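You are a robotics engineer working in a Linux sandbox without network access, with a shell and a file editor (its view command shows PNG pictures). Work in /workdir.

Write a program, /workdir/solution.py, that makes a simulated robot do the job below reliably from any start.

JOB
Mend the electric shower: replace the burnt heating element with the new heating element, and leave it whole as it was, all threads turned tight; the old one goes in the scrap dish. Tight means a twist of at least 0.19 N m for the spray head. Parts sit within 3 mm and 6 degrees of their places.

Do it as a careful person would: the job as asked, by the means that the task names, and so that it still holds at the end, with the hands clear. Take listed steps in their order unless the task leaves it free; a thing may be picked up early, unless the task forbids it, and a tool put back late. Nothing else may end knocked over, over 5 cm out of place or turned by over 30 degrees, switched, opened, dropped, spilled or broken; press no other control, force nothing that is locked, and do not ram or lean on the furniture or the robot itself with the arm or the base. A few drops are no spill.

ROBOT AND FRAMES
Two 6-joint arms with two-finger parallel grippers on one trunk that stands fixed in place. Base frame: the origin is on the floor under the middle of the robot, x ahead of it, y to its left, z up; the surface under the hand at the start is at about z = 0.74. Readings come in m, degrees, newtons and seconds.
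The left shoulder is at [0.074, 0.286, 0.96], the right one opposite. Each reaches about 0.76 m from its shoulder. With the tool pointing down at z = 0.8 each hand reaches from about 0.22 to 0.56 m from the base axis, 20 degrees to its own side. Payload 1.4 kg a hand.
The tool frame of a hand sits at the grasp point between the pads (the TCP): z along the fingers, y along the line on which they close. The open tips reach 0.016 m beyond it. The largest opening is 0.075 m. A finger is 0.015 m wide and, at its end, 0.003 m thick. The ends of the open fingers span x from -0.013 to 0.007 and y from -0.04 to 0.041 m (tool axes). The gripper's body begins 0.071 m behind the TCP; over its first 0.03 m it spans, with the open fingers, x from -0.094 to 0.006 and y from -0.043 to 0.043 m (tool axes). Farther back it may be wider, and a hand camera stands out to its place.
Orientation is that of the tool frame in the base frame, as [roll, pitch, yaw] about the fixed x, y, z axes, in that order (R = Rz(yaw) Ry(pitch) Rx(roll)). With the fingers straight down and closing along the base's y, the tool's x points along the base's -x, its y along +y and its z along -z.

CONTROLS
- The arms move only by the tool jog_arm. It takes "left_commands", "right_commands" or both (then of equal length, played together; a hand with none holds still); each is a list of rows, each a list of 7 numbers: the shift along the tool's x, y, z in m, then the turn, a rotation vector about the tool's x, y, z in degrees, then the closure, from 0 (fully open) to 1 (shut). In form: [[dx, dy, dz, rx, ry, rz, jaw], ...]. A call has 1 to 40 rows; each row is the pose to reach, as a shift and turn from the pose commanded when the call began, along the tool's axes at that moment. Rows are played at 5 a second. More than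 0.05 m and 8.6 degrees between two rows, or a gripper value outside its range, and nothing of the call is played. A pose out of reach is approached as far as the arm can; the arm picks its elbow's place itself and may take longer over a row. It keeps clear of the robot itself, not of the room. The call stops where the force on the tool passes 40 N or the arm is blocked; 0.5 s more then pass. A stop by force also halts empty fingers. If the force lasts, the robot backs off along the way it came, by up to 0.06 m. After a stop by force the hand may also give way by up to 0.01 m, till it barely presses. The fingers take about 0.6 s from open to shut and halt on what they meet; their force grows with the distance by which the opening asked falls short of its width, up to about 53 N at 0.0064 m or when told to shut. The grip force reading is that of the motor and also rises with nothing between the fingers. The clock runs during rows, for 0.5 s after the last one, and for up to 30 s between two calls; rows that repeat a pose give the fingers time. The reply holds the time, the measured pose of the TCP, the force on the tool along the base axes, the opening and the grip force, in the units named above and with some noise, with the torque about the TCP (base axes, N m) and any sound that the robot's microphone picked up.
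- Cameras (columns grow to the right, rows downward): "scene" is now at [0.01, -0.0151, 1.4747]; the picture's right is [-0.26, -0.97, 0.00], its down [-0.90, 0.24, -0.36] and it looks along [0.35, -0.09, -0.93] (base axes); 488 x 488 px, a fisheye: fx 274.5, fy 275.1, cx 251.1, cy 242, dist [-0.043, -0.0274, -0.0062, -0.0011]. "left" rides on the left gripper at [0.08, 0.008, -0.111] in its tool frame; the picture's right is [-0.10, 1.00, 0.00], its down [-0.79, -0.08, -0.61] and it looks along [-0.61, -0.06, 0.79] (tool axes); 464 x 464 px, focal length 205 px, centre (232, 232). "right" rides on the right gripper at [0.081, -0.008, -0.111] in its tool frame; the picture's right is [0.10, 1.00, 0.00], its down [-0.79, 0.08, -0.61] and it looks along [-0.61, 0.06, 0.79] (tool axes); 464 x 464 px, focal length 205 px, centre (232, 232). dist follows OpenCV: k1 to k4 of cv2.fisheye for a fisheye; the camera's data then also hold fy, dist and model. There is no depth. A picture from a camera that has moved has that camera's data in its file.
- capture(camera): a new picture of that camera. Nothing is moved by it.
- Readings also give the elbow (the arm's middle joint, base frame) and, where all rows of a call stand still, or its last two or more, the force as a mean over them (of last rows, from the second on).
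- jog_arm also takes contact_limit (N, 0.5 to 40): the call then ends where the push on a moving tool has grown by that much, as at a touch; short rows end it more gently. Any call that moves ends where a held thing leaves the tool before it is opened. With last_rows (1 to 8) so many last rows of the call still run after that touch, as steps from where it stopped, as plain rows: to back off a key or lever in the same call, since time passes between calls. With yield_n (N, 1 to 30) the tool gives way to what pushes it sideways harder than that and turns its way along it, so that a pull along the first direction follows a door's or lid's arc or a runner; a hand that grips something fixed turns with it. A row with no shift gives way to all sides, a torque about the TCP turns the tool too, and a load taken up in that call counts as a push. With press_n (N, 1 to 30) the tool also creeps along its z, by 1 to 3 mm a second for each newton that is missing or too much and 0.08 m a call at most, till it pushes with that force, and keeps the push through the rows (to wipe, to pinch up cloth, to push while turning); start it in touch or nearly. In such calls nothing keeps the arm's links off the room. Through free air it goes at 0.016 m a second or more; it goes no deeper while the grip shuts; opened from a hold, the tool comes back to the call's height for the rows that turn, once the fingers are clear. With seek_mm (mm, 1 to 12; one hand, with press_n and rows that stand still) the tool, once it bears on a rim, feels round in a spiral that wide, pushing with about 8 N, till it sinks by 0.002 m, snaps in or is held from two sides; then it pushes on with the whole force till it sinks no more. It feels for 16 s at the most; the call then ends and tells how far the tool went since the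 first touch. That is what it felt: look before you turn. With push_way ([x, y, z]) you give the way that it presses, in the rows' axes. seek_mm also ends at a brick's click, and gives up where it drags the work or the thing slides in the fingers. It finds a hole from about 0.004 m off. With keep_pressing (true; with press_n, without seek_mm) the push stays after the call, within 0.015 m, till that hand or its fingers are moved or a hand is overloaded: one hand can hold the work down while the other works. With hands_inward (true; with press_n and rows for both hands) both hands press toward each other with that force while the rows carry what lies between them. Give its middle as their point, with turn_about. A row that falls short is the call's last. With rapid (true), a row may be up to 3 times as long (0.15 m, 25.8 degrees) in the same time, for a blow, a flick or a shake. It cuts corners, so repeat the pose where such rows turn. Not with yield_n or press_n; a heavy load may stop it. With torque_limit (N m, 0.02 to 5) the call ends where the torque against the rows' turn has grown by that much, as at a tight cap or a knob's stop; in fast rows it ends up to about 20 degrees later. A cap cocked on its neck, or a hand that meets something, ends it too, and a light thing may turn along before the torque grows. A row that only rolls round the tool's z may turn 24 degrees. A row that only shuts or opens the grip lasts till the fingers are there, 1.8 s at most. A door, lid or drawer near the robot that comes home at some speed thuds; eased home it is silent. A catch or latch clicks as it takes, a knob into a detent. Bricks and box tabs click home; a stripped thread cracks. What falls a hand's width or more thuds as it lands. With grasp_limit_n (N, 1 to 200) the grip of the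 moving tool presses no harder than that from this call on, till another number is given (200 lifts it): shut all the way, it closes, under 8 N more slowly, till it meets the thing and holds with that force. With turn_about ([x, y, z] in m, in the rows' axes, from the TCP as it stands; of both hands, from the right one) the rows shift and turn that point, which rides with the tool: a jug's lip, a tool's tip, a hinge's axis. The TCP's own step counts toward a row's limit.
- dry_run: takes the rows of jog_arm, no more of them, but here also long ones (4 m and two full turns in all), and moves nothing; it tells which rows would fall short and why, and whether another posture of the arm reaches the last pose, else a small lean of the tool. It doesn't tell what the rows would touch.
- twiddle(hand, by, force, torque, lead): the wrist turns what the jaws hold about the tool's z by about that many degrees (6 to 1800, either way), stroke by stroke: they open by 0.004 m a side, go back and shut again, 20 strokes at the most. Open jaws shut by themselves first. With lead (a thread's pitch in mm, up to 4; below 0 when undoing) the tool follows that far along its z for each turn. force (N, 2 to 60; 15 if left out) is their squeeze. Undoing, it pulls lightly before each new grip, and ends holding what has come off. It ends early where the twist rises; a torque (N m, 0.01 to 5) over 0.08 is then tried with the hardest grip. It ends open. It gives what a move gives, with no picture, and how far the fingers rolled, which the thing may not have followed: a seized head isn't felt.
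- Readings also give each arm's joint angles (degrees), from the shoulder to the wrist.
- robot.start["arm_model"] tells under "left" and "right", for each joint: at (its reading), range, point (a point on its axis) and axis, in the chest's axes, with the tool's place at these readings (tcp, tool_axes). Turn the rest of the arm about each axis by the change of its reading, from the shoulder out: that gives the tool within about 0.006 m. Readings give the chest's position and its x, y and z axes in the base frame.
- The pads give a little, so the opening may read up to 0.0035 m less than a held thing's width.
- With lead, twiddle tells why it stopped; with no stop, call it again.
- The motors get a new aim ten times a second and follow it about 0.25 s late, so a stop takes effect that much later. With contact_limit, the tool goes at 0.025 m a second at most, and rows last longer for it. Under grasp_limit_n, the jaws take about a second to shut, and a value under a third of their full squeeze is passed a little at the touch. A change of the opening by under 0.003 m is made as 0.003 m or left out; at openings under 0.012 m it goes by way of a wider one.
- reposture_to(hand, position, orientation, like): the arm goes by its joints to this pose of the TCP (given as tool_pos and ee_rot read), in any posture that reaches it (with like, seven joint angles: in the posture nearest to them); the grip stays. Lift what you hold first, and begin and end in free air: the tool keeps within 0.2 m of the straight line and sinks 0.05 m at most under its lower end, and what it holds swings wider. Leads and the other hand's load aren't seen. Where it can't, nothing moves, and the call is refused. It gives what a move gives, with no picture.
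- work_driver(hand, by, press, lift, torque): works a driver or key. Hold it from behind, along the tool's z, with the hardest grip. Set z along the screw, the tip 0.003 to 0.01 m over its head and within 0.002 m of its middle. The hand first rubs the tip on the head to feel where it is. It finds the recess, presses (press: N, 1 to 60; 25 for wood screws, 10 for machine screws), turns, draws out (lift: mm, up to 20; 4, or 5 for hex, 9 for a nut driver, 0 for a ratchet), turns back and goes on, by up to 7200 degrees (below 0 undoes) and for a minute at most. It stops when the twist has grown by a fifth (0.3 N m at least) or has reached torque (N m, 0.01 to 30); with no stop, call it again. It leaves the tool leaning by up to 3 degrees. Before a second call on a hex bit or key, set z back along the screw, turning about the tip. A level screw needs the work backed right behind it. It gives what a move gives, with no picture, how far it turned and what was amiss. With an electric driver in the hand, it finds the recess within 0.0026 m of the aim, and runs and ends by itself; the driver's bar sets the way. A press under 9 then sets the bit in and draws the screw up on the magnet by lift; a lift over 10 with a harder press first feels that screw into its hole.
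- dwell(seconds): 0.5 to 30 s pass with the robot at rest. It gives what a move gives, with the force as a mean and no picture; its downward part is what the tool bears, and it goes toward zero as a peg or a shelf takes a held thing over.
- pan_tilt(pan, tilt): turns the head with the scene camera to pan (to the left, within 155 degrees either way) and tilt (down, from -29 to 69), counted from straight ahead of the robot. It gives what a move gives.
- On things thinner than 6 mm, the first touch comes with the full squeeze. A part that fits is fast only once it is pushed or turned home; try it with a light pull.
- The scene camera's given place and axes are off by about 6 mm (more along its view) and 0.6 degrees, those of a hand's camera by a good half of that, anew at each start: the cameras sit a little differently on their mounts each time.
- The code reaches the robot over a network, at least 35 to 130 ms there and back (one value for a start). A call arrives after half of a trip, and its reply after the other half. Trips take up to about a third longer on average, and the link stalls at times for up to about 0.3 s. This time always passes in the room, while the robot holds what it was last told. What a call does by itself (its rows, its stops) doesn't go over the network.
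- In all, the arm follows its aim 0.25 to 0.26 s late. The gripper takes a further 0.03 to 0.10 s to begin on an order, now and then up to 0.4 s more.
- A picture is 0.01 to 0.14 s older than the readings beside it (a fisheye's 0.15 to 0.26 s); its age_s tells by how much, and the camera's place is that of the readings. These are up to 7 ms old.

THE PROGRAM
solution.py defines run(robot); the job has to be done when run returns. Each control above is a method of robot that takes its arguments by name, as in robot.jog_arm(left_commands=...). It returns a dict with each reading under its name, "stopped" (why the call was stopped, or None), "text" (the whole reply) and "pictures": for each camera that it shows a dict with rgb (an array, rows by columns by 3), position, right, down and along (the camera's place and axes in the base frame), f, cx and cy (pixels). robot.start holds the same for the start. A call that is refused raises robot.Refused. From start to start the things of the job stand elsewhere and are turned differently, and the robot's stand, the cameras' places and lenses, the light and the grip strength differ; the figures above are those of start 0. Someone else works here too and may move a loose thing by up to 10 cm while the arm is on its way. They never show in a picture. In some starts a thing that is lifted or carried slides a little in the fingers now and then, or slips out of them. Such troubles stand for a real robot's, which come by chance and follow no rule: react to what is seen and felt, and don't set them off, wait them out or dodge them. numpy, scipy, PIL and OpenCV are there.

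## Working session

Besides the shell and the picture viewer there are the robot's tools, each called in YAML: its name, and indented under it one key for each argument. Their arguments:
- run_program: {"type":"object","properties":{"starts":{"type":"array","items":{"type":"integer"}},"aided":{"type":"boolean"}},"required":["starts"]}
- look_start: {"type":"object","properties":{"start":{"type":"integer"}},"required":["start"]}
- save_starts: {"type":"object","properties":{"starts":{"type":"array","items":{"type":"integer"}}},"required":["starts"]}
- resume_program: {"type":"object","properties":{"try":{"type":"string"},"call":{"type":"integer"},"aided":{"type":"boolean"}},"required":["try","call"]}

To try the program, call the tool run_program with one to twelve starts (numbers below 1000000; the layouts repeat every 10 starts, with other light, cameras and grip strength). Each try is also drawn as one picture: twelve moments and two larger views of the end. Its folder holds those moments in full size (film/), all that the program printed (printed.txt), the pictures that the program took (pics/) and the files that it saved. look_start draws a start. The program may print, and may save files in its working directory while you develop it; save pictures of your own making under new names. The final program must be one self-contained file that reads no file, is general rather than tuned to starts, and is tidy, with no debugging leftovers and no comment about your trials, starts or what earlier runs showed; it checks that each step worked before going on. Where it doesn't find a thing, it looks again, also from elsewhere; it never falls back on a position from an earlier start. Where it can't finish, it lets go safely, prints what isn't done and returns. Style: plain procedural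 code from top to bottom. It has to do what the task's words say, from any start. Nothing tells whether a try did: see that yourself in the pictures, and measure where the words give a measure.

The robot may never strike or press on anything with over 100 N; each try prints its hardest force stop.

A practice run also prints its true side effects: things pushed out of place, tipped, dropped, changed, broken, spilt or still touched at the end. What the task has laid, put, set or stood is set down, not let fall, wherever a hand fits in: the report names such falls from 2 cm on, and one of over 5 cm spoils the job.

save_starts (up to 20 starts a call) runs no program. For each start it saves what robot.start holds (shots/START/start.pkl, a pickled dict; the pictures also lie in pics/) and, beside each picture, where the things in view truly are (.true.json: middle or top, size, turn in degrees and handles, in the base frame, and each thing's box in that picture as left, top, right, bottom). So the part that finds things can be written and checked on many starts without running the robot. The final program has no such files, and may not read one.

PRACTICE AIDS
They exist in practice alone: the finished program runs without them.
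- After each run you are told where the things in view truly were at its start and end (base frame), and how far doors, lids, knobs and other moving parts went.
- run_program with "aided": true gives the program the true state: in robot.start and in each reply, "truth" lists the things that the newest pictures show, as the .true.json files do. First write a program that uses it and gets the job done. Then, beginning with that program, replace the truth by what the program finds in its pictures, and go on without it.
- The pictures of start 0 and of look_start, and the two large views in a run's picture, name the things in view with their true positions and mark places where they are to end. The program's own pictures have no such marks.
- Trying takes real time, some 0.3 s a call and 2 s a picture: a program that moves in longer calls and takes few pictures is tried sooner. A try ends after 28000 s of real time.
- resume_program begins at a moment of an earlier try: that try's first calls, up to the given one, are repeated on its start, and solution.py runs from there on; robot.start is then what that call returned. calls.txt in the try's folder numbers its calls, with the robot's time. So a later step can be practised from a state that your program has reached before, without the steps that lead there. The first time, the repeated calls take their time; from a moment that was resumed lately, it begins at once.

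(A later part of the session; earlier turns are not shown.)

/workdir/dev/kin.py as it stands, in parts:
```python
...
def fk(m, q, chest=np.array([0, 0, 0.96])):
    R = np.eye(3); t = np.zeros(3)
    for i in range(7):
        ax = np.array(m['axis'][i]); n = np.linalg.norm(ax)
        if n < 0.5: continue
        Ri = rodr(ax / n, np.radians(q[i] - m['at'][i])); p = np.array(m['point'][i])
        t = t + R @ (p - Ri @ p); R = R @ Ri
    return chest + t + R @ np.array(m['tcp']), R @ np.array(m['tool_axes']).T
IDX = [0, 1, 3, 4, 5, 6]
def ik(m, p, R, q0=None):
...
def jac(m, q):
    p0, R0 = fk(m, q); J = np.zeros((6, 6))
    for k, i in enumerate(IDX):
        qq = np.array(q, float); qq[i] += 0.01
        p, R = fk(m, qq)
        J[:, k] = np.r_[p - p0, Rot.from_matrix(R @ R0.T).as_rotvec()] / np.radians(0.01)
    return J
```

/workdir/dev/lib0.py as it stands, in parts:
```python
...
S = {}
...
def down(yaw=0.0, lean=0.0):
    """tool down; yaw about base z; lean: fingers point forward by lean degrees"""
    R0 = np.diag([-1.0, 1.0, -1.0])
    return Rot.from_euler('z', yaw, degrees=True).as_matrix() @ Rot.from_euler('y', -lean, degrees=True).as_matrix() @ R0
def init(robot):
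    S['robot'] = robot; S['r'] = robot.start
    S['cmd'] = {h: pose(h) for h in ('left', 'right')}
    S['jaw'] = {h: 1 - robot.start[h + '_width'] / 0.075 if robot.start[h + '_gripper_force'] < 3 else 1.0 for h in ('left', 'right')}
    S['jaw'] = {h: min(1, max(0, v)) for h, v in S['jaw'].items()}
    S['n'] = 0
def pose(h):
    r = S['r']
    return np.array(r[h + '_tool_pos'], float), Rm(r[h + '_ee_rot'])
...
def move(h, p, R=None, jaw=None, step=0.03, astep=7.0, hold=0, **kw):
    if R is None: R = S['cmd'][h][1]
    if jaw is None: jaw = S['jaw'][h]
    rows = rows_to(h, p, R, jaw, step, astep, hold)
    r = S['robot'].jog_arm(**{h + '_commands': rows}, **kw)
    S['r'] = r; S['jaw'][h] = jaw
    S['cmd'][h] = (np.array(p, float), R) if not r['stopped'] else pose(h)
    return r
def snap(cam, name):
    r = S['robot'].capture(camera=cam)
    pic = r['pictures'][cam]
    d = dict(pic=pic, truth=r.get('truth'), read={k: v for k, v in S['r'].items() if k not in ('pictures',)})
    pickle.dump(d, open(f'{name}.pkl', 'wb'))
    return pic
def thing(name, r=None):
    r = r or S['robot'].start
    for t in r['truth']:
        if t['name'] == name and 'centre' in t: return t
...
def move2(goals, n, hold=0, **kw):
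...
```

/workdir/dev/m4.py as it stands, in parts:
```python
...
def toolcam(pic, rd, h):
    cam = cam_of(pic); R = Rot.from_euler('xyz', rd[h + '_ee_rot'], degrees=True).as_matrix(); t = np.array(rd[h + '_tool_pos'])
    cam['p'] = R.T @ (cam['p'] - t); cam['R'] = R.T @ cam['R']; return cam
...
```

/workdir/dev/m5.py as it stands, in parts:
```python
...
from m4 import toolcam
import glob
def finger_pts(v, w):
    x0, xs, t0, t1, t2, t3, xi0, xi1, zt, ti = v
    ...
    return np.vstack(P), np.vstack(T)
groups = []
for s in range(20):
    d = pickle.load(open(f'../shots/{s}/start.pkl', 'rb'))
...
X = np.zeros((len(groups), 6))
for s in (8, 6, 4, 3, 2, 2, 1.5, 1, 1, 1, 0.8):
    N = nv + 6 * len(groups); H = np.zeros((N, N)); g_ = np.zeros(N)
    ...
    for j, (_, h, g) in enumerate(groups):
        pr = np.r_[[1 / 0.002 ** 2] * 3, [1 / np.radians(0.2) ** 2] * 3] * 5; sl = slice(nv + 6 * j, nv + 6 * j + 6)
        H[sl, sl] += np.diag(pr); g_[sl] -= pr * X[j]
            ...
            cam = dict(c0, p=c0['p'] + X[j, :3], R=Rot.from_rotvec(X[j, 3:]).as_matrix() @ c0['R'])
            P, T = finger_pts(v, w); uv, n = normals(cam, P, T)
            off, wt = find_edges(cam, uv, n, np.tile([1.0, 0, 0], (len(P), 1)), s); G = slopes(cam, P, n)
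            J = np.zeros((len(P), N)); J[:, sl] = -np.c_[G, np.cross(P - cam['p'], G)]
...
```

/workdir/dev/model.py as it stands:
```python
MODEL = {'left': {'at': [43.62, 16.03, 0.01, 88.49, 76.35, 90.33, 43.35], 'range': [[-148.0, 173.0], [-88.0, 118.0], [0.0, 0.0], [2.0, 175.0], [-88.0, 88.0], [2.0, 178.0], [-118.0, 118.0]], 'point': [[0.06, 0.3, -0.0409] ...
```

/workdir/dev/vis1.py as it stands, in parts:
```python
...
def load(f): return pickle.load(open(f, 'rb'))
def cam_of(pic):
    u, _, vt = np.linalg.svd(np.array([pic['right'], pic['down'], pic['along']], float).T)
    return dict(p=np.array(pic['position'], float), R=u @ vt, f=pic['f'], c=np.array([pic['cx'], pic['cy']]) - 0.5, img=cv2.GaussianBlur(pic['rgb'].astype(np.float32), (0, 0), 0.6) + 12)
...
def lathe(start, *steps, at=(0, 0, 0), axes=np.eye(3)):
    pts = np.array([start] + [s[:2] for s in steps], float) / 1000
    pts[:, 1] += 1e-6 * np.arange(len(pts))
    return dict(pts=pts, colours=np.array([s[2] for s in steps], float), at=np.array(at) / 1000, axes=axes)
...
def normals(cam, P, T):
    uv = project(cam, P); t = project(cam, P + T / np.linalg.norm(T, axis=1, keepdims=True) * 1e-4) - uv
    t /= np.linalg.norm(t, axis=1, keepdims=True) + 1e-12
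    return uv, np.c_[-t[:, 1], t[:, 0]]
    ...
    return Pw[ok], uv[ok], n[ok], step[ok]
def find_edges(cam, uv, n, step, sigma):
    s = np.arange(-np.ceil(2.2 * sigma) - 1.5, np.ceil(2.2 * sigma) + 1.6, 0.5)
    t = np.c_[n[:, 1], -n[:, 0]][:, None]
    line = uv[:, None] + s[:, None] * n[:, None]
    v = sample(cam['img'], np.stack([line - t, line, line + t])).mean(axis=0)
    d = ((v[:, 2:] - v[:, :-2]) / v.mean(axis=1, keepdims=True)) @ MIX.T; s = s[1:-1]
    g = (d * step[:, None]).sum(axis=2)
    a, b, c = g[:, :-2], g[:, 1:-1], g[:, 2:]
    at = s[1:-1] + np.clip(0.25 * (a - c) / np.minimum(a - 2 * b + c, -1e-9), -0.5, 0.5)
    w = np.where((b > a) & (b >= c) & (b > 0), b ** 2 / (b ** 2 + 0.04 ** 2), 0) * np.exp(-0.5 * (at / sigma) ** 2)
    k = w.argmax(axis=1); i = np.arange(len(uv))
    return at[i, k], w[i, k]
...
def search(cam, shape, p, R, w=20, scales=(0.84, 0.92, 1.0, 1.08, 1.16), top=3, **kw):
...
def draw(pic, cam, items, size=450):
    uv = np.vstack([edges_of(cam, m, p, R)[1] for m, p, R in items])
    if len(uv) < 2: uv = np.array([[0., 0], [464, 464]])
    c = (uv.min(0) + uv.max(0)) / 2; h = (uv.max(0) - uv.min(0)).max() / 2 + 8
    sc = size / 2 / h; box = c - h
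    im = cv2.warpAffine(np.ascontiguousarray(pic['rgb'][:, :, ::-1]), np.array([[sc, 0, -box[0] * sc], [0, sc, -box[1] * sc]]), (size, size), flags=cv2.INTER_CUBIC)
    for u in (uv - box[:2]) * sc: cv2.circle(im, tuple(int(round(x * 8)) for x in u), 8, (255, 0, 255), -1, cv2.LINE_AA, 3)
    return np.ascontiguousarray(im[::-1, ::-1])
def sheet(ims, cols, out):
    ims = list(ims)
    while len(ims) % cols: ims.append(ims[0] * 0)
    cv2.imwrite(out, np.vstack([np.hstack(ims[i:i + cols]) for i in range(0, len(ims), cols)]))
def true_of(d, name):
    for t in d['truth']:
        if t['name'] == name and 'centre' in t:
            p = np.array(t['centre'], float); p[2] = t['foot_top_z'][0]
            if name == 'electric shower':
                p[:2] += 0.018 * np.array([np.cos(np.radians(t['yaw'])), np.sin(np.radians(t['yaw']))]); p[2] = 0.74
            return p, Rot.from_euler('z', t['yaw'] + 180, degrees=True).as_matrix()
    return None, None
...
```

View /workdir/tmp/m.png

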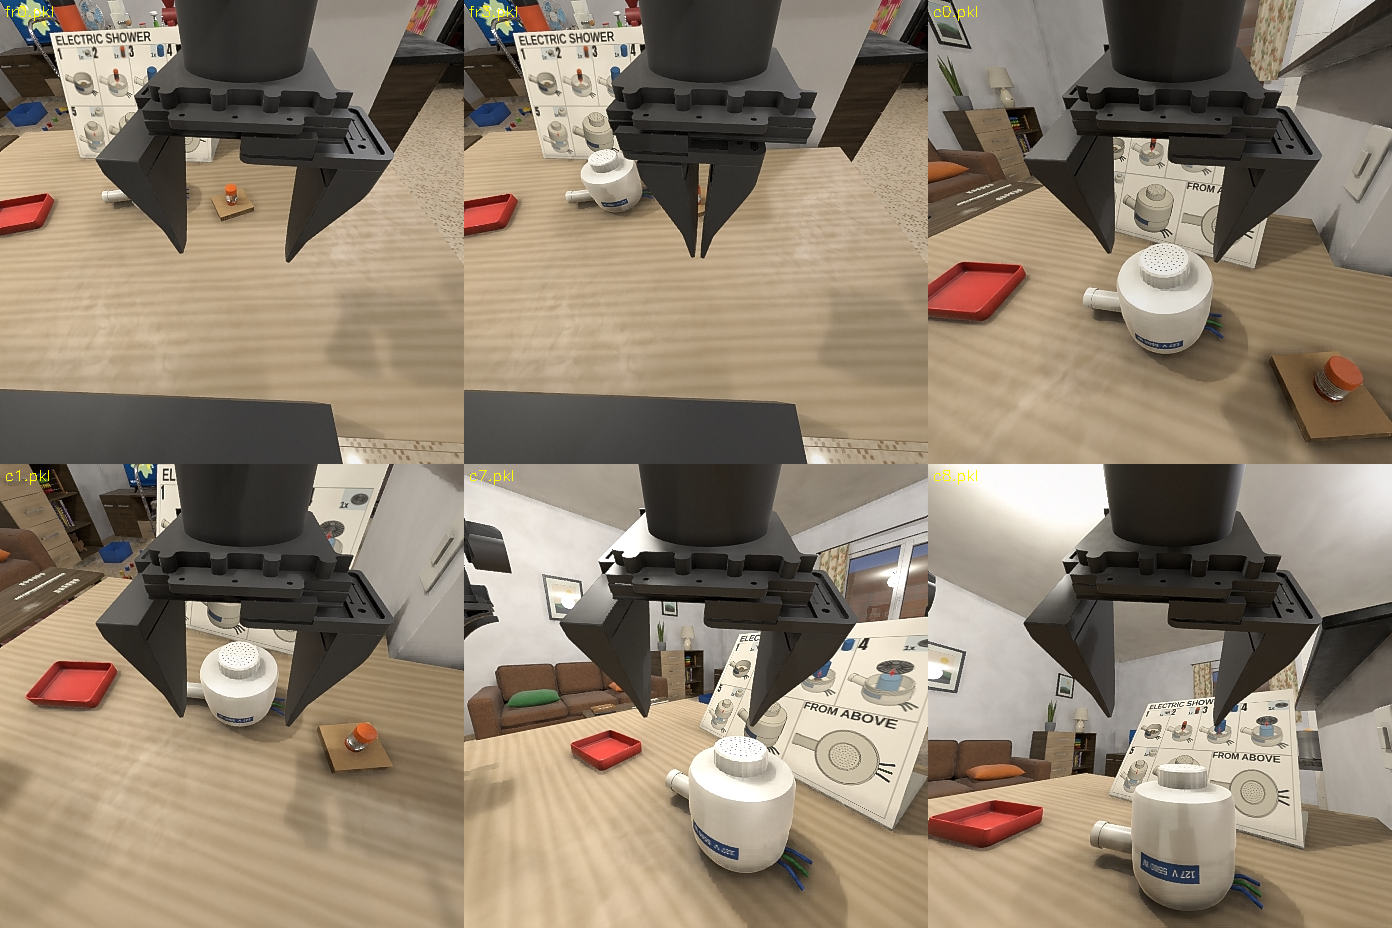

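```bash
cd /workdir/dev; python3 - <<'E'
import re
s=open('m5.py').read()
s=s.replace("P, T = finger_pts(v, w); uv, n = normals(cam, P, T)\n","P, T = finger_pts(v, w); uv, n = normals(cam, P, T); n = n * POL[:, None]\n")
s=s.replace("groups = []\n","POL = np.tile(np.r_[[PO] * 42, [PI] * 25, [PT] * 4], 2)\ngroups = []\n")
s=s.replace("import glob\n","import glob, sys\nPO, PI, PT = [int(x) for x in sys.argv[1:4]]\n")
open('m5.py','w').write(s)
E
python3 - <<'E'
import sys; sys.path.insert(0,'/workdir/dev')
import os; os.chdir('/workdir/dev')
src=open('m5.py').read().split("v0 = np.array")[0]
sys.argv=['x','1','1','1']; exec(src)
v0 = np.array([6, 0, 2.8, 7, 15, 22.5, -11, -35, 16, 0.0])
ims=[]
for s,h,g in groups[:4]:
    for cam,w in g[:1]+g[3:4]:
        P,T=finger_pts(v0,w); uv,n=normals(cam,P,T)
        im=cv2.resize(np.clip(cam['img']*1.3,0,255).astype(np.uint8)[170:370,60:400,::-1],None,fx=2,fy=2,interpolation=cv2.INTER_CUBIC)
        for u,m in zip(uv[::2],n[::2]):
            a=(u-[60,170]+0.25)*2; cv2.line(im,tuple(a.round().astype(int)),tuple((a+m*8).round().astype(int)),(0,255,0),1); cv2.circle(im,tuple(a.round().astype(int)),1,(0,0,255),-1)
        ims.append(im)
sheet(ims,2,'../tmp/m.png')
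E
```

```text
(no output)
```

View /workdir/tmp/m.png

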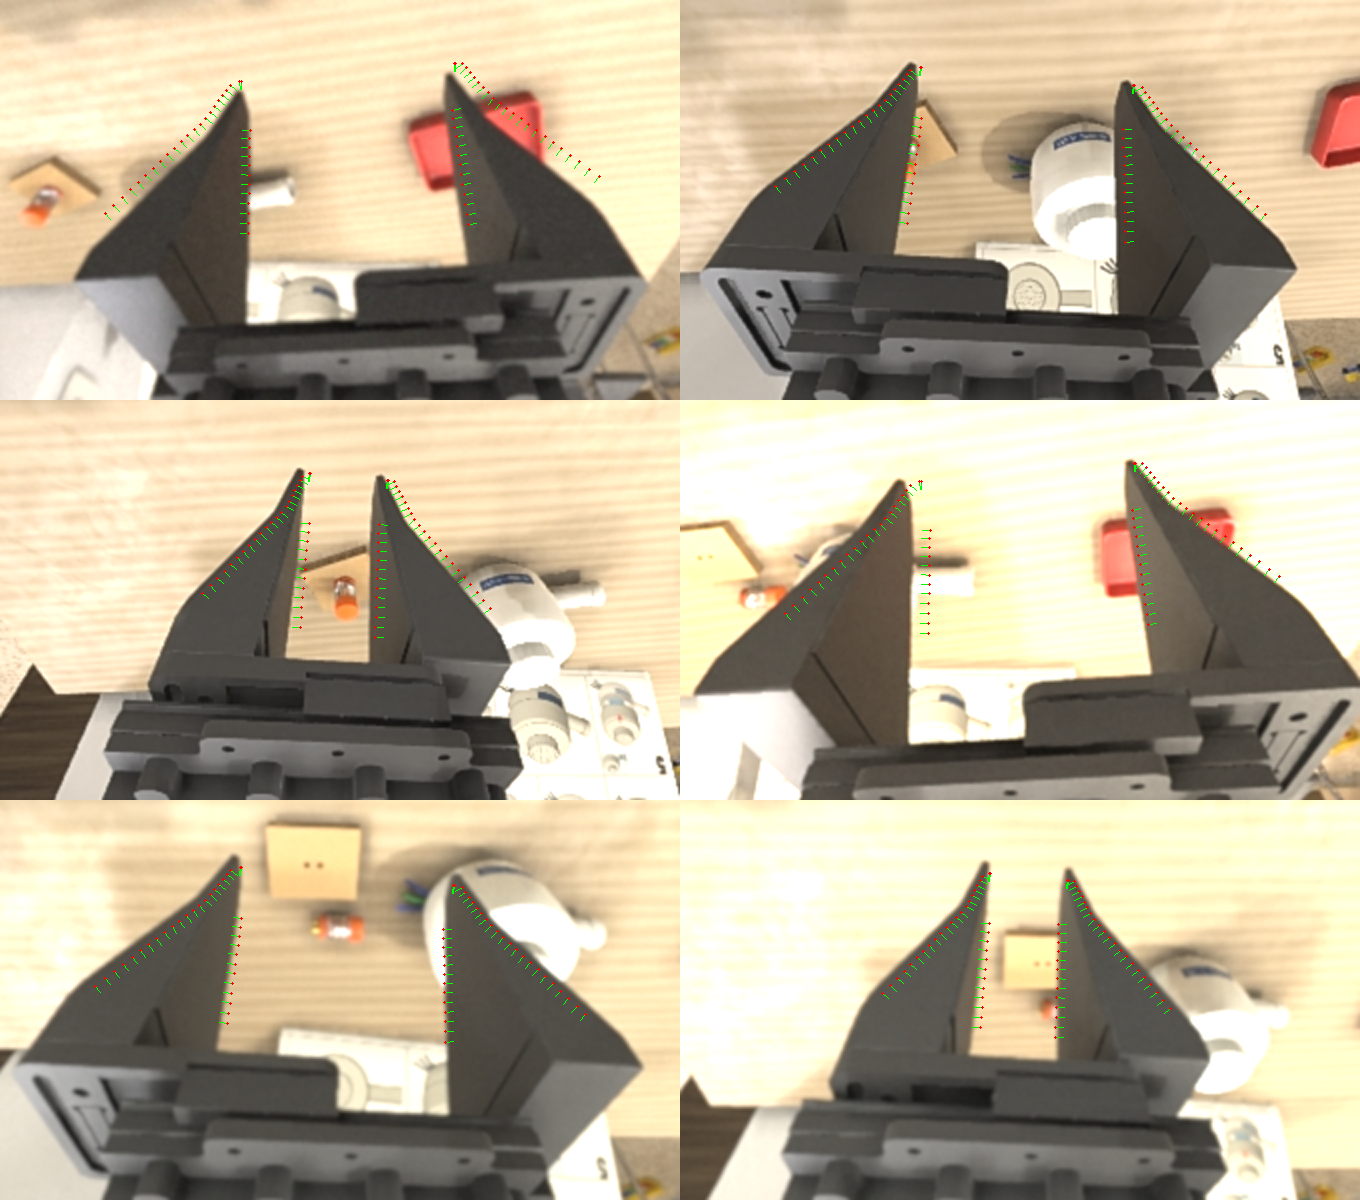

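```bash
cd /workdir/dev; cat >> m5.py <<'E'
ims=[]
for (s,h,g),x in list(zip(groups,X))[:6]:
    for c0,w in g[:1]+g[3:4]:
        cam = dict(c0, p=c0['p'] + x[:3], R=Rot.from_rotvec(x[3:]).as_matrix() @ c0['R'])
        P,T=finger_pts(v,w); uv,n=normals(cam,P,T)
        im=cv2.resize(np.clip(cam['img'],0,255).astype(np.uint8)[190:330,80:380,::-1],None,fx=2.5,fy=2.5,interpolation=cv2.INTER_CUBIC)
        for u in uv[::2]:
            a=(u-[80,190]+0.5)*2.5-0.5; cv2.circle(im,tuple((a*8).round().astype(int)),6,(0,0,255),-1,cv2.LINE_AA,3)
        ims.append(im)
sheet(ims,2,'../tmp/m.png')
E
time python3 m5.py -1 -1 -1
```

```text
[  6.39  -0.35   3.35   6.85  14.13  21.73  -9.44 -33.02  18.15   0.01]
mean [ 0.1258  0.2079  0.7065  0.0513  0.131  -0.1579] [-0.1354  1.4515  0.1013 -0.8198  0.0379 -0.3537] sd [1.9002 1.6076 1.5764 1.0051 0.7808 0.7825]
0 l [ 0.8 -0.4  0.4] [0.2  0.43] | 0 r [ 1.7  2.5 -2.8] [0.93 0.26]
1 l [-1.6  3.3  0.9] [0.56 0.57] | 1 r [-3.1  0.6 -0. ] [0.88 0.34]
2 l [ 3.  -2.3  1.9] [0.91 0.26] | 2 r [-1.6 -0.7  2.2] [0.88 0.35]
3 l [-2.2  0.5 -0.3] [0.43 0.49] | 3 r [0.8 2.6 2.3] [0.95 0.23]
4 l [ 0.1  0.1 -2.3] [0.8  0.42] | 4 r [ 0.1  2.1 -1.9] [0.84 0.37]
5 l [ 1.4 -0.3  0.4] [0.19 0.57] | 5 r [-2.3  0.1 -2.7] [0.91 0.3 ]
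6 l [-1.6 -0.4  1.6] [0.69 0.49] | 6 r [ 3.7  0.3 -2.7] [0.95 0.23]
7 l [ 1.1 -0.7  0.7] [0.21 0.76] | 7 r [-2.3  1.1  0.3] [0.95 0.22]
8 l [1.9 2.2 1.3] [0.93 0.25] | 8 r [-0.6  4.6  0.3] [0.95 0.24]
9 l [-2.8  1.   2. ] [0.69 0.55] | 9 r [-1.8  0.1  0.5] [0.93 0.27]
10 l [ 3.  -1.3  0.5] [0.94 0.2 ] | 10 r [ 1.1  2.7 -2.6] [0.89 0.35]
11 l [0.3 0.7 1.5] [0.89 0.27] | 11 r [-1.9  2.6  1.9] [0.92 0.26]
12 l [-0.6  0.8 -0.2] [0.24 0.6 ] | 12 r [-0.8  3.   1.7] [0.91 0.26]
13 l [-1.9  1.2  3.3] [0.89 0.34] | 13 r [-4.3 -2.8  2.9] [0.9  0.29]
14 l [1.7 1.3 1.9] [0.34 0.55] | 14 r [0.8 1.9 1.4] [0.5  0.43]
15 l [-1.6  0.3  1.1] [0.59 0.55] | 15 r [2.3 1.7 0.5] [0.94 0.25]
16 l [-1.   0.5 -0.1] [0.28 0.55] | 16 r [ 1.6  1.4 -0.1] [0.91 0.33]
17 l [ 2.5  0.4 -1. ] [0.93 0.27] | 17 r [1.4 3.7 2.1] [0.91 0.31]
18 l [ 1.  -1.6 -0.1] [0.25 0.55] | 18 r [0.3 1.9 0.2] [0.93 0.26]
19 l [-1.  -1.4  0.5] [0.86 0.35] | 19 r [ 2.4 -0.4 -1.6] [0.74 0.46]
real	0m2.609s
user	0m4.806s
sys	0m0.068s
```

View /workdir/tmp/m.png

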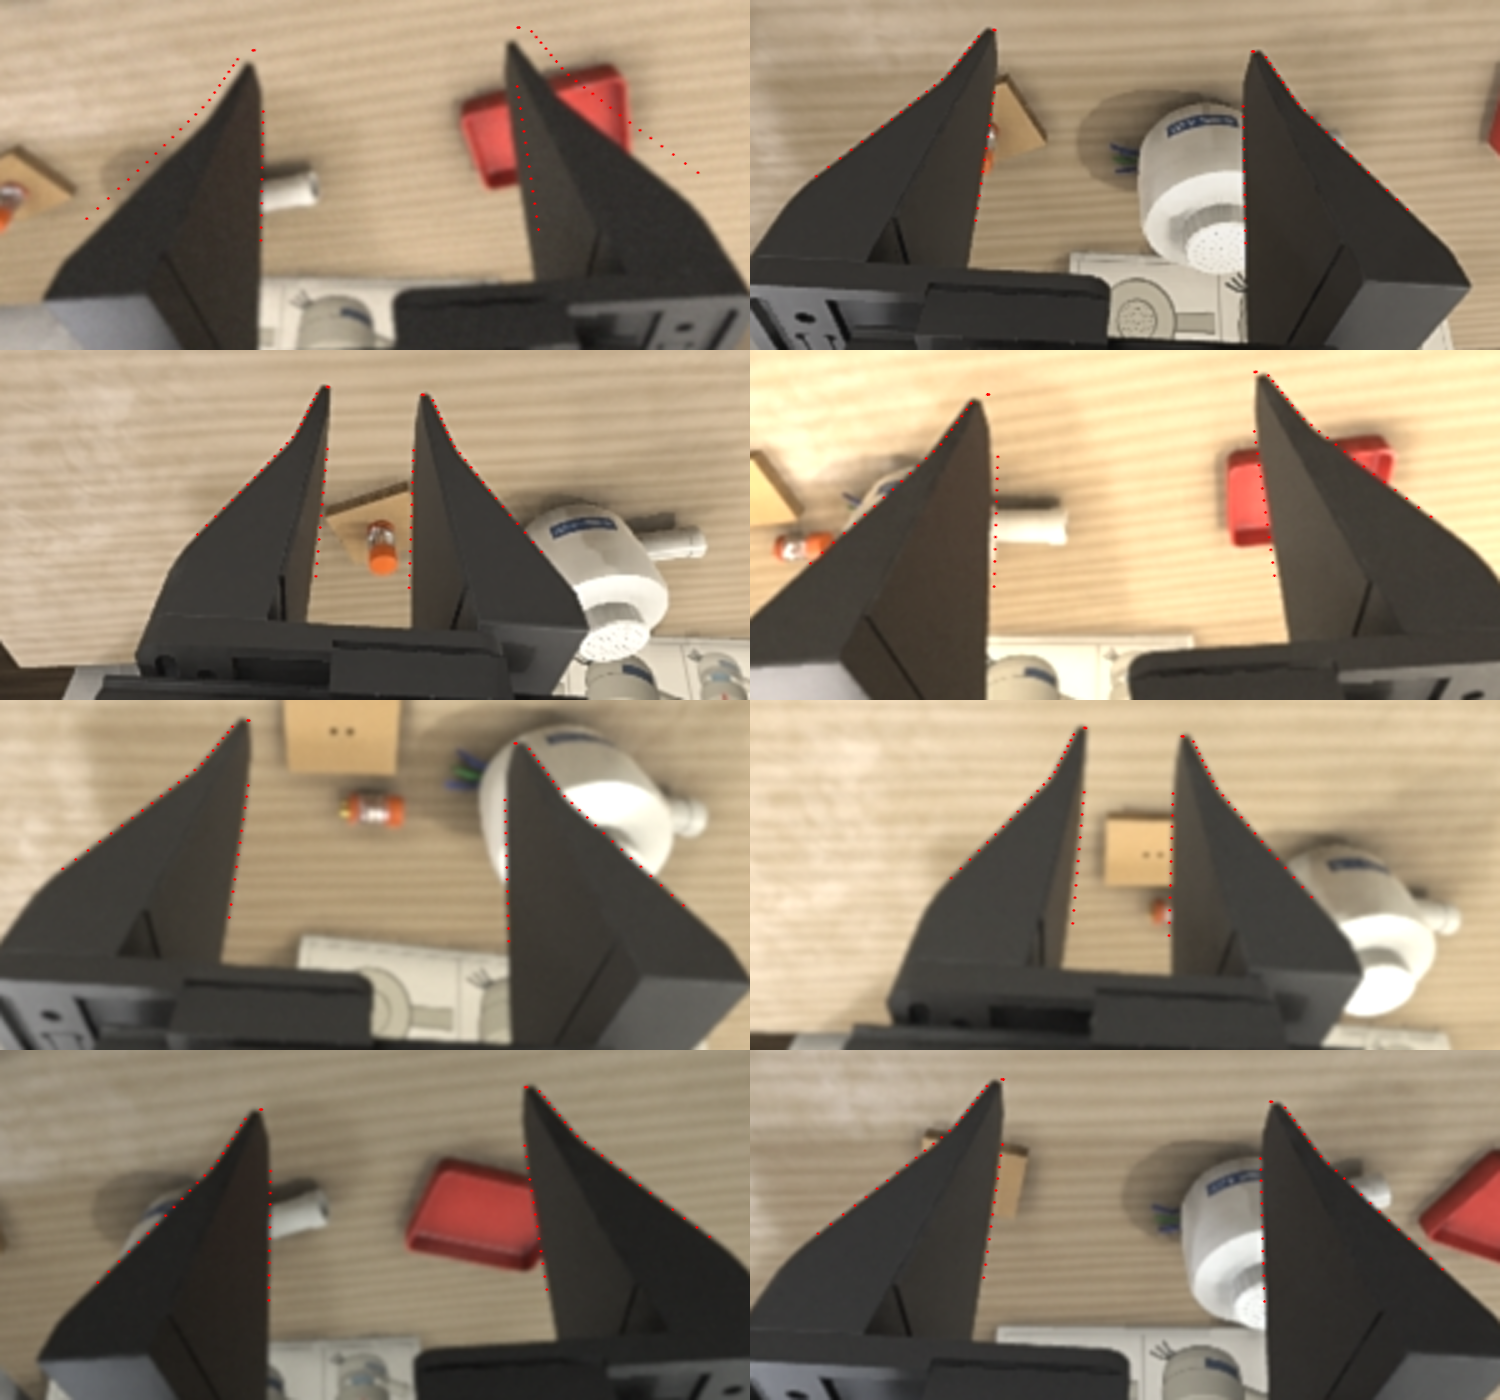

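```bash
cd /workdir/dev; sed -i 's/def find_edges(cam, uv, n, step, sigma):/def find_edges(cam, uv, n, step, sigma, weak=0.04):/; s/b \*\* 2 \/ (b \*\* 2 + 0.04 \*\* 2)/b ** 2 \/ (b ** 2 + weak ** 2)/' vis1.py
sed -i 's/(len(P), 1)), s); G/(len(P), 1)), s, 0.15); G/; s/np.radians(0.2) \*\* 2\] \* 3\] \* 5/np.radians(0.3) ** 2] * 3] * 2/; s/for s in (8, 6, 4/for s in (10, 10, 8, 6, 4/' m5.py
cat >> m5.py <<'E'
gv=[]
for s in range(20):
    d = pickle.load(open(f'../shots/{s}/start.pkl', 'rb'))
    for h in ('left', 'right'):
        gv.append(toolcam(d['pictures'][h], d, h)['p'] - (np.array([0.0795, 0.0068, -0.112]) if h == 'left' else np.array([0.0808, -0.0092, -0.1116])))
gv=np.array(gv); print('given sd', gv.std(0)*1000, 'corr', [np.corrcoef(gv[:,k],X[:,k])[0,1].round(2) for k in range(3)])
E
python3 m5.py -1 -1 -1; python3 m4.py
```

```text
[  5.73  -0.15   3.33   6.92  14.35  21.99 -10.57 -34.21  18.54   0.01]
mean [ 0.6258  0.8987  1.963  -0.5136  0.9616 -0.5873] [-0.624   1.4134  0.1035 -1.6994  0.0278 -0.9225] sd [2.8322 1.9809 2.5807 2.4543 2.1748 2.1091]
0 l [ 5.9  1.5 -1.3] [0.73 0.27] | 0 r [ 0.8  2.2 -2.6] [0.87 0.23]
1 l [-3.5  3.   4.5] [0.66 0.42] | 1 r [-4.2  0.4  0.4] [0.7  0.32]
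2 l [ 1.9 -2.1  2.2] [0.77 0.22] | 2 r [-2.7 -0.6  3. ] [0.8  0.28]
3 l [-2.6  0.5 -0.2] [0.35 0.45] | 3 r [-0.1  2.5  3. ] [0.86 0.19]
4 l [ 0.1  0.1 -3.6] [0.85 0.22] | 4 r [-0.3  1.9 -2.6] [0.84 0.24]
5 l [3.6 2.8 4.2] [0.82 0.22] | 5 r [-2.7 -0.  -2.8] [0.87 0.22]
6 l [-3.3 -0.3  4.7] [0.77 0.3 ] | 6 r [ 3.2  0.4 -2.3] [0.89 0.21]
7 l [ 3.2 -2.8  2.7] [0.84 0.19] | 7 r [-3.2  1.1  0.8] [0.86 0.21]
8 l [1.2 2.1 1.8] [0.81 0.23] | 8 r [-1.4  4.2  0.9] [0.9  0.22]
9 l [-4.3  0.9  4.7] [0.81 0.32] | 9 r [-2.6  0.1  1.1] [0.87 0.24]
10 l [ 2.2 -1.2  0.8] [0.84 0.19] | 10 r [ 0.8  2.5 -3. ] [0.84 0.19]
11 l [-0.6  0.6  2. ] [0.74 0.23] | 11 r [-2.8  2.4  2.7] [0.84 0.22]
12 l [ 3.3  5.8 -0.7] [0.83 0.26] | 12 r [-1.7  2.9  2.3] [0.73 0.23]
13 l [-2.8  1.1  4.5] [0.84 0.22] | 13 r [-5.  -2.7  3.7] [0.79 0.27]
14 l [2.6 1.4 5. ] [0.74 0.27] | 14 r [ 4.   3.3 -3.7] [0.89 0.22]
15 l [-3.1  0.1  3.9] [0.64 0.44] | 15 r [1.5 1.6 0.8] [0.87 0.24]
16 l [3.1 6.2 0.2] [0.81 0.28] | 16 r [1.  1.2 0.1] [0.87 0.24]
17 l [ 1.9  0.4 -0.9] [0.87 0.22] | 17 r [0.6 3.6 2.9] [0.86 0.22]
18 l [ 5.4 -1.1  3.6] [0.48 0.18] | 18 r [-0.5  1.7  0.5] [0.85 0.2 ]
19 l [-1.8 -1.1  1. ] [0.82 0.25] | 19 r [ 2.5 -0.5 -3.3] [0.8 0.3]
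given sd [0.183  0.1674 0.1537] corr [np.float64(-0.11), np.float64(0.05), np.float64(0.01)]
left [ 0.0795  0.0068 -0.112 ] [0.0001 0.0002 0.0001] [-37.7661  -0.0096  95.5922]
right [ 0.0808 -0.0092 -0.1116] [0.0002 0.0001 0.0002] [-37.7555  -0.0117  84.4073]
[ 0.0809 -0.0092 -0.1116] [0.0003 0.0003 0.0003] [-37.7518  -0.0162  84.4321] [0.0742 0.0651 0.0822]
```

```bash
cd /workdir/dev; cat > shapes.py <<'E'
from vis1 import *
ALONG_X = np.array([[0, 0, 1.], [1, 0, 0], [0, 1, 0]])
TOP, WALL, DIM = (0.44, -0.25, 0), (0.08, -0.22, 0), (-0.18, -0.22, 0)
PIPE = lathe((13, 54), (13, 102.5, WALL), (14.4, 102.5, WALL), (14.4, 114.6, WALL), (0, 114.6, DIM), at=(0, 0, 27.6), axes=ALONG_X)
BODY = [lathe((46, 0), (53.6, 13.4, DIM), (56, 44, WALL), (53.3, 44, TOP), (53.3, 60, WALL), (49.5, 60, TOP), (49.5, 24.8, DIM), (19.5, 24.8, WALL), (19.5, 31.1, DIM), (17.1, 31.1, TOP), (17.1, 24.8, DIM), (0, 24.8, DIM)), PIPE]
def head(z): return lathe((0, 0), (58, 0, DIM), (58.1, 17, WALL), (54.9, 46.8, WALL), (29.1, 52.8, TOP), (29.1, 70, DIM), (0, 72, TOP), at=(0, 0, z))
SHOWER = BODY + [head(46)]
E
cat > m6.py <<'E'
from shapes import *
from kin import *
from m4 import toolcam
exec(open('model.py').read())
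mounts = load('../tmp/mounts.pkl')
NOM = {'left': (np.array([0.0795, 0.0068, -0.112]), Rot.from_euler('xyz', [-37.76, 0, 95.59], degrees=True).as_matrix()), 'right': (np.array([0.0808, -0.0092, -0.1116]), Rot.from_euler('xyz', [-37.76, 0, 84.41], degrees=True).as_matrix())}
def cam_at(d, h, x):
    cam = cam_of(d['pic']); R = Rot.from_euler('xyz', d['read'][h + '_ee_rot'], degrees=True).as_matrix(); t = np.array(d['read'][h + '_tool_pos'])
    cam['p'] = t + R @ (NOM[h][0] + x[:3]); cam['R'] = R @ Rot.from_rotvec(x[3:]).as_matrix() @ NOM[h][1]
    return cam, t, R
if __name__ == '__main__':
  ims = []; out = {}
  for s in (0, 1, 6, 13):
    m = load(f'../shots/{s}/start.pkl')['arm_model']['right']; print('start', s)
    for k in range(12):
        try: d = load(f'../runs/015_start{s}/c{k}.pkl')
        except Exception: continue
        cam, t, R = cam_at(d, 'right', mounts[s, 'right']); p0, R0 = true_of(d, 'electric shower')
        if p0 is None: continue
        p, Rf, q = search(cam, SHOWER, p0, R0)
        W = R0 @ Rf.T; tt = p0 + W @ (t - p); e = np.r_[tt - t, Rot.from_matrix(W).as_rotvec()]
        qj = np.array(d['read']['right_joint angles'], float); J = jac(m, qj)
        print(f'{k:2d} q{q:.2f}', (e[:3] * 1000).round(1), np.degrees(e[3:]).round(1), 'dq', np.degrees(np.linalg.solve(J, e)).round(1), 'at', qj[IDX].round(0))
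        out.setdefault(s, []).append((q, e, qj))
        if s == 0: ims.append(draw(d['pic'], cam, [(SHOWER, p, Rf)], 350))
  sheet(ims, 4, '../tmp/m.png'); pickle.dump(out, open('../tmp/err.pkl', 'wb'))
E
python3 m6.py; python3 -c "
import pickle;m=pickle.load(open('../shots/0/start.pkl','rb'))['arm_model']['right']
for k,v in m.items(): print(k,v)"
```

```text
start 0
 0 q0.80 [-2.  -3.6 -2.3] [ 2.7  2.3 -3. ] dq [-1.6  0.7 -0.7  1.4 -2.6  2.4] at [18. 30. 78. 52. 90.  0.]
 1 q0.74 [-1.  -0.6 -0.6] [ 1.8  1.6 -3.9] dq [-1.3  0.7 -0.9  1.1 -2.2  2.6] at [17. 33. 73. 74. 90.  0.]
 2 q0.74 [-0.9 -0.2 -0.9] [ 2.5  1.7 -3.5] dq [-1.3  0.7 -0.7  1.2 -2.5  2.5] at [16. 28. 82. 63. 97. 43.]
 3 q0.76 [ 1.2 -0.8  0. ] [ 2.2  1.1 -3.6] dq [-1.3  0.5 -0.5  0.8 -2.3  2.4] at [13. 28. 84. 67. 95. 66.]
 4 q0.84 [-1.5 -2.4 -1.9] [ 2.3  2.  -3.8] dq [-1.6  0.8 -0.8  1.2 -2.4  2.7] at [17. 28. 68. 73. 90.  0.]
 5 q0.71 [-3.4 -4.  -0.5] [ 1.9  2.4 -3.8] dq [-1.6  0.6 -0.9  1.6 -2.3  2.5] at [ 19.  26.  86.  61.  84. -38.]
 6 q0.67 [-2.5 -9.5 -1.1] [ 1.5  2.4 -2. ] dq [-2.2  0.6 -0.7  1.9 -2.2 -0.1] at [ 19.  23.  89.  63.  81. -68.]
 7 q0.73 [-4.4 -1.4 -1.7] [ 2.6  3.2 -1.9] dq [-1.2  0.6 -0.8  1.8 -2.3  2.6] at [ 12.  13. 107.  26.  68. -29.]
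 8 q0.59 [-3.2  0.2 -4.6] [ 3.   3.  -1.1] dq [-0.8  0.3 -0.3  1.5 -1.3  3.4] at [ 12.  -6. 149. -27.  76.  -7.]
 9 q0.64 [  3.7 -21.6   2.4] [2.4 3.9 8.3] dq [ -6.2   8.2 -13.6  25.4 -10.6 -18.9] at [ -2.   6. 130.   7.  32. -48.]
10 q0.63 [-2.   0.4 -3.9] [ 3.2  2.3 -2.4] dq [-1.   0.6 -0.8  1.7 -1.6  3.7] at [ 20.   4. 135.  -3.  99.   9.]
11 q0.62 [-3.1  1.3 -0.9] [ 2.5  2.2 -3.7] dq [-1.   0.6 -0.8  1.5 -1.9  3.5] at [ 17.  14. 120.  26.  90.   0.]
start 1
 0 q0.72 [-1.  -5.1 -6.7] [-0.9  4.3 -1.9] dq [-0.8  3.5 -4.   4.8 -0.1  1.2] at [19. 20. 92. 48. 90.  0.]
 1 q0.71 [ 1.4 -3.1 -1.4] [-1.1  3.8 -2.4] dq [-0.9  3.9 -4.5  4.6 -0.2  1.6] at [19. 24. 87. 69. 90.  0.]
 2 q0.66 [-0.1 -2.8 -4.1] [-0.6  4.  -1.9] dq [-0.8  3.6 -3.9  4.4 -0.5  1.2] at [18. 19. 95. 59. 96. 43.]
 3 q0.66 [ 1.1 -2.5 -3.4] [-0.7  3.6 -1.8] dq [-0.6  3.4 -3.7  4.  -0.2  1.2] at [15. 19. 96. 63. 95. 65.]
 4 q0.72 [-0.8 -2.9 -4.4] [-1.2  3.8 -2. ] dq [-0.5  3.4 -3.5  4.   0.1  1.4] at [19. 18. 83. 69. 90.  0.]
 5 q0.60 [ 1.4 -8.4 -2.9] [-1.8  4.3 -0.6] dq [-1.3  4.1 -4.7  5.3  0.1 -0.7] at [ 21.  17.  98.  58.  84. -38.]
 6 q0.58 [ 0.4 -7.2 -3.8] [-2.3  3.9 -0.7] dq [-0.8  3.8 -3.9  4.6  0.7 -0.1] at [ 21.  15. 101.  60.  81. -67.]
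 7 q0.69 [ -0.2  -2.8 -10.3] [-0.8  5.  -0.6] dq [-0.5  3.9 -3.8  4.8 -0.2  0.2] at [ 13.   5. 117.  25.  68. -30.]
 8 q0.53 [  6.5  -3.2 -18.4] [-0.4  5.   0.1] dq [-1.7  5.7 -3.   2.2 -2.  -0.1] at [ 13. -17. 157. -24.  75.  -7.]
 9 q0.54 [ 3.2 -0.1 -7.6] [0.4 5.3 0. ] dq [-0.   4.3 -4.   4.9 -0.2  0.1] at [ -3.  -2. 137.  11.  31. -52.]
10 q0.54 [  6.4  -7.1 -14.6] [-0.7  4.   0. ] dq [-2.5  4.7 -2.8  1.9 -2.4 -1.2] at [ 22.  -5. 143.  -2.  99.   9.]
11 q0.54 [ 1.8 -2.5 -6.7] [-1.3  3.9 -1.8] dq [-0.6  4.2 -3.7  3.7  0.3  1.2] at [ 19.   6. 130.  25.  90.   0.]
start 6
 0 q0.79 [-1.3  5.1  3.5] [ 2.1 -2.2  1.4] dq [ 0.4 -3.3  5.3 -5.1 -0.7 -0.8] at [36. 42. 58. 60. 90.  0.]
 1 q0.83 [-1.8  7.8 -0.7] [ 2.7 -1.8  1.2] dq [ 0.7 -2.9  4.5 -4.7 -1.1 -0.5] at [37. 41. 60. 78. 90.  0.]
 2 q0.76 [-3.6  8.2  2.2] [ 2.4 -1.8  1.1] dq [ 0.8 -2.9  4.4 -4.4 -1.  -0.2] at [36. 41. 63. 70. 96. 43.]
 3 q0.77 [-3.6  7.7  0.9] [ 2.2 -2.1  1.2] dq [ 0.9 -3.   4.8 -4.8 -0.7 -0.3] at [33. 40. 65. 74. 95. 66.]
 4 q0.83 [-0.7  6.6  1.1] [ 2.4 -2.1  1.1] dq [ 0.5 -3.   4.6 -4.7 -0.7 -0.5] at [37. 36. 56. 78. 90. -0.]
 5 q0.76 [-0.4  6.3  2.6] [ 2.5 -2.2  1.4] dq [ 0.5 -2.9  4.1 -4.4 -0.7 -0.8] at [ 38.  37.  68.  67.  84. -38.]
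 6 q0.80 [0.4 6.6 1.3] [ 2.6 -2.2  2.9] dq [ 0.4 -2.6  3.8 -4.1 -0.9 -2.5] at [ 38.  35.  72.  70.  81. -68.]
 7 q0.76 [-4.3  8.1  8. ] [ 1.3 -3.5 -0.9] dq [ 1.7 -3.2  4.2 -5.3  2.   1.8] at [ 32.  23.  94.  29.  68. -29.]
 8 q0.68 [-5.2  0.6 12.6] [ 0.6 -3.6  2. ] dq [ 0.3 -2.7  2.3 -2.5 -1.  -2. ] at [ 32.   5. 138. -27.  77.  -6.]
 9 q0.75 [-6.2  4.2  9.4] [ 1.4 -4.5 -0. ] dq [ 1.1 -3.8  4.7 -6.6  0.9  1.2] at [ 20.  14. 120.   5.  34. -44.]
10 q0.64 [-3.1  3.2  9.3] [ 1.2 -2.5  2.2] dq [ 0.5 -2.4  2.5 -3.1 -0.8 -1.7] at [ 39.  13. 123.  -1.  99.   9.]
11 q0.65 [-1.2  5.   5.5] [ 1.9 -2.5  2.7] dq [ 0.6 -2.5  2.9 -3.6 -0.7 -1.9] at [ 37.  23. 107.  30.  90.   0.]
start 13
 0 q0.80 [-1.4 -3.8 -2.2] [ 0.4  1.4 -2.7] dq [-0.7  0.5 -0.4  1.  -0.2  2.2] at [24. 25. 85. 50. 90.  0.]
 1 q0.79 [-0.5 -2.7 -1.2] [-0.4  0.9 -3. ] dq [-0.7  0.6 -0.5  0.8 -0.   2.3] at [24. 29. 79. 71. 90.  0.]
 2 q0.74 [-0.  -2.7 -1.7] [ 0.   0.9 -3. ] dq [-0.6  0.6 -0.4  0.9 -0.1  2.4] at [23. 24. 88. 61. 97. 43.]
 3 q0.76 [ 0.8 -1.6 -1.4] [-0.2  0.6 -2.7] dq [-0.4  0.5 -0.4  0.8  0.1  2.3] at [20. 24. 89. 65. 95. 66.]
 4 q0.84 [-0.7 -3.8 -2.1] [-0.   1.  -2.8] dq [-0.8  0.4 -0.1  0.6 -0.1  2.1] at [24. 24. 75. 71. 90.  0.]
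 5 q0.68 [-1.3 -5.7 -1.3] [-0.4  1.2 -2.2] dq [-0.9  0.5 -0.4  1.  -0.   1.4] at [ 26.  22.  91.  59.  84. -38.]
 6 q0.74 [  2.  -13.1  -1.2] [-0.6  1.1  0.8] dq [-2.   0.4 -0.3  1.6 -0.2 -2.9] at [ 26.  20.  94.  62.  81. -67.]
 7 q0.75 [-1.5 -5.3 -3.3] [ 0.2  2.5 -1.2] dq [-1.   0.9 -1.   2.1 -0.7  0.8] at [ 18.   9. 112.  25.  68. -29.]
 8 q0.61 [ 0.7 -4.3 -5.3] [1.1 2.5 0.1] dq [-1.9  1.1 -0.9  1.6 -2.6  0.8] at [ 18. -10. 152. -26.  76.  -7.]
 9 q0.66 [-0.7 -5.7 -1.8] [0.3 3.3 0. ] dq [-1.3  1.7 -2.6  5.5 -1.2 -1.5] at [  4.   2. 134.   8.  31. -50.]
10 q0.64 [ 1.7 -4.2 -4.5] [ 1.1  1.3 -1.3] dq [-1.4  0.9 -0.2  0.2 -1.2  1.1] at [ 27.  -0. 138.  -3.  99.   9.]
11 q0.66 [ 1.4 -3.6 -2.9] [ 0.3  1.  -1.4] dq [-1.   0.9 -0.4  0.3 -0.5  0.6] at [ 24.  10. 124.  25.  90.   0.]
at [12.42, 8.23, 0.0, 97.85, 73.59, 89.58, 12.43]
range [[-148.0, 173.0], [-88.0, 118.0], [0.0, 0.0], [2.0, 175.0], [-88.0, 88.0], [2.0, 178.0], [-118.0, 118.0]]
point [[0.06, -0.3, -0.0409], [0.0795, -0.2957, 0.0], [0.0795, -0.2957, 0.0], [0.1164, -0.2876, 0.2613], [0.3626, -0.2334, 0.2511], [0.4016, -0.2248, 0.1773], [0.3631, -0.233, 0.1418]]
axis [[0.0, 0.0, 1.0], [-0.215, 0.9766, 0.0], [0.0, 0.0, 0.0], [-0.215, 0.9766, 0.0], [-0.215, 0.9766, 0.0], [-0.9766, -0.215, -0.0058], [0.0041, 0.0084, -1.0]]
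slides [False, False, False, False, False, False, False]
tcp [0.3197, -0.2319, 0.0106]
tool_axes [[-1.0, 0.0002, -0.0041], [0.0002, 1.0, 0.0084], [0.0041, 0.0084, -1.0]]
```

View /workdir/tmp/m.png

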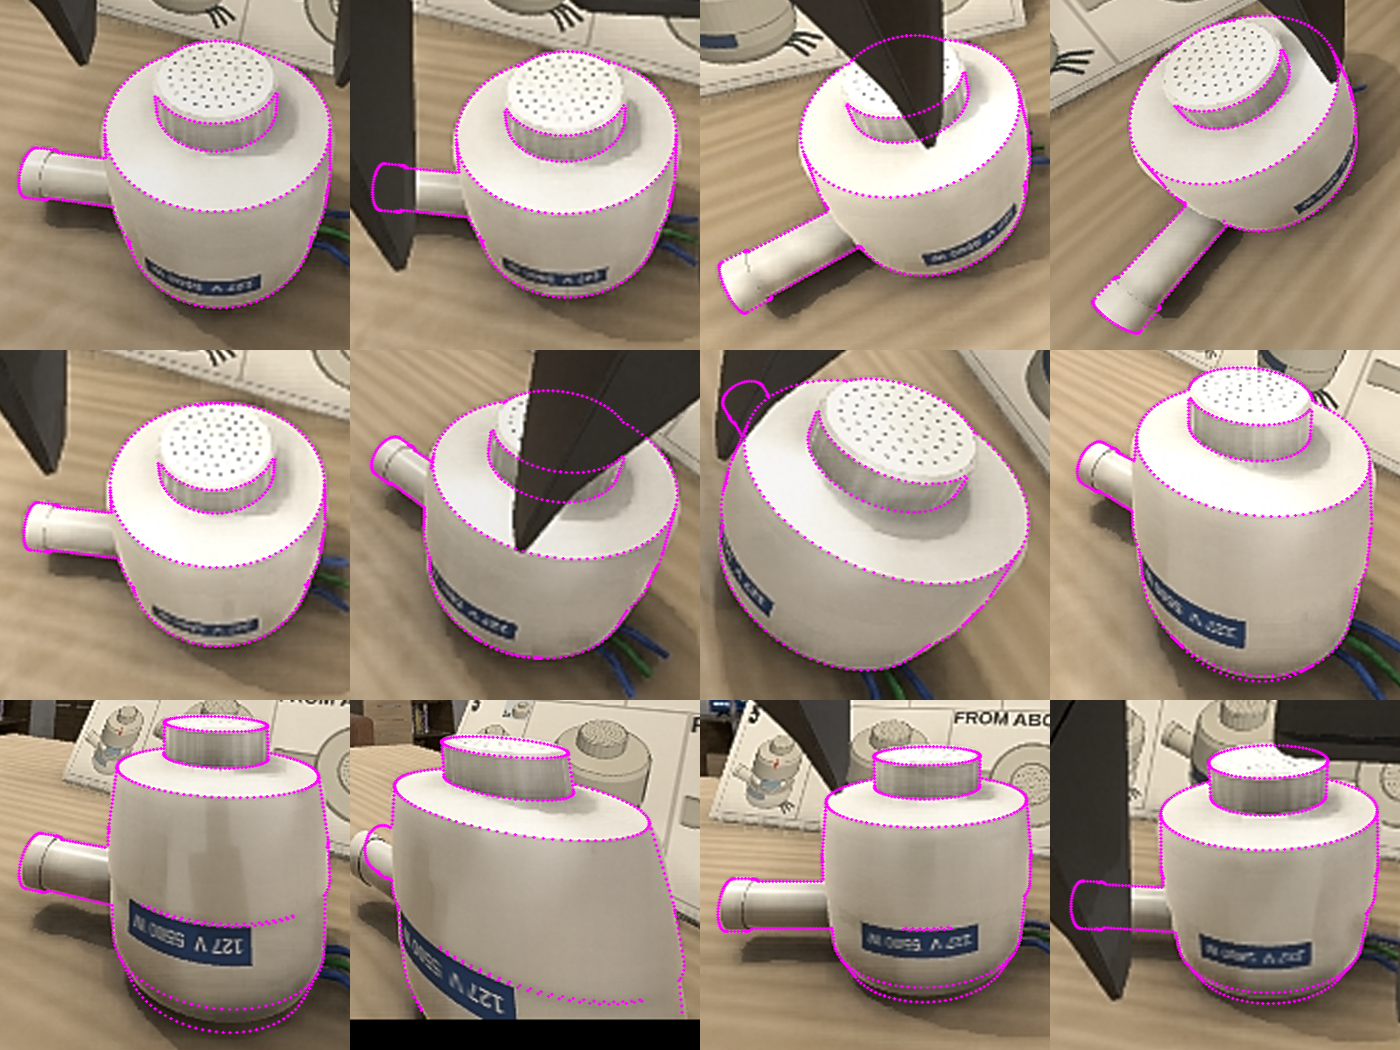

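```bash
cd /workdir/dev; cat > e13.py <<'E'
def jmove(h, qs, hold=0):
    p0, R0 = S['cmd'][h]; rows = []
    for q in qs:
        p, R = fk(MODEL[h], q)
        rows.append([float(x) for x in np.r_[R0.T @ (p - p0), np.degrees(Rot.from_matrix(R0.T @ R).as_rotvec()), S['jaw'][h]]])
    S['r'] = S['robot'].jog_arm(**{h + '_commands': rows + [rows[-1]] * hold}); S['cmd'][h] = (p, R)
    return ik(MODEL[h], *pose(h), q)[0]
def run(robot):
    global MODEL
    init(robot); MODEL = robot.start['arm_model']; h = 'right'
    move2({'left': (np.array([0.25, 0.30, 0.97]), down(0, 0)), 'right': (np.array([0.25, -0.36, 0.97]), down(0, 0))}, 10)
    r = robot.capture(camera='scene')
    c = np.array(thing('spray head', r)['centre']); sh = np.array([0.06, -0.3]); d = c[:2] - sh; d /= np.linalg.norm(d); az = np.degrees(np.arctan2(d[1], d[0]))
    p = np.r_[c[:2] - d * 0.10, 0.89]; R = down(az, 10); move(h, p, R)
    q0 = ik(MODEL[h], p, R, S['r'][h + '_joint angles'])[0]
    one = np.zeros(7); one[IDX] = [1, 1, 1, 2, 2, 2]
    def rep(tag, q): print(tag, (q - q0)[IDX].round(2), ((pose(h)[0] - p) * 1000).round(1), S['r'][h + '_wrist_force'])
    for k, s in enumerate((1.5, -1.5, 1.5, -1.5)):
        jmove(h, [q0 + s * one * u for u in (0.5, 1)], 1); rep(f'from {s}', jmove(h, [q0 + s * one * u for u in (0.6, 0.3, 0.1, 0)], 1)); snap(h, f'h{k}')
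    for s in (0.05, 0.1, 0.2, 0.3, 0.5, 0.3, 0.2, 0.1, 0, -0.1, -0.2, -0.4):
        rep(f'step {s}', jmove(h, [q0 + s * one]))
    for k, s in enumerate((1, -1, 0.5, -0.5)):
        jmove(h, [q0 + 1.2 * s * one * u for u in (0.5, 1)], 1)
        rep(f'dither {s}', jmove(h, [q0 + s * one * u * (-1) ** i for i, u in enumerate((0.7, 0.6, 0.5, 0.42, 0.35, 0.28, 0.2, 0.13, 0.06, 0)) for _ in (0, 1)])); snap(h, f'd{k}')
    S['r'] = robot.dwell(seconds=5); print('dwell', (pose(h)[0] - p) * 1000)
E
cat kin.py model.py lib0.py e13.py > ../solution.py
```

```text
(no output)
```

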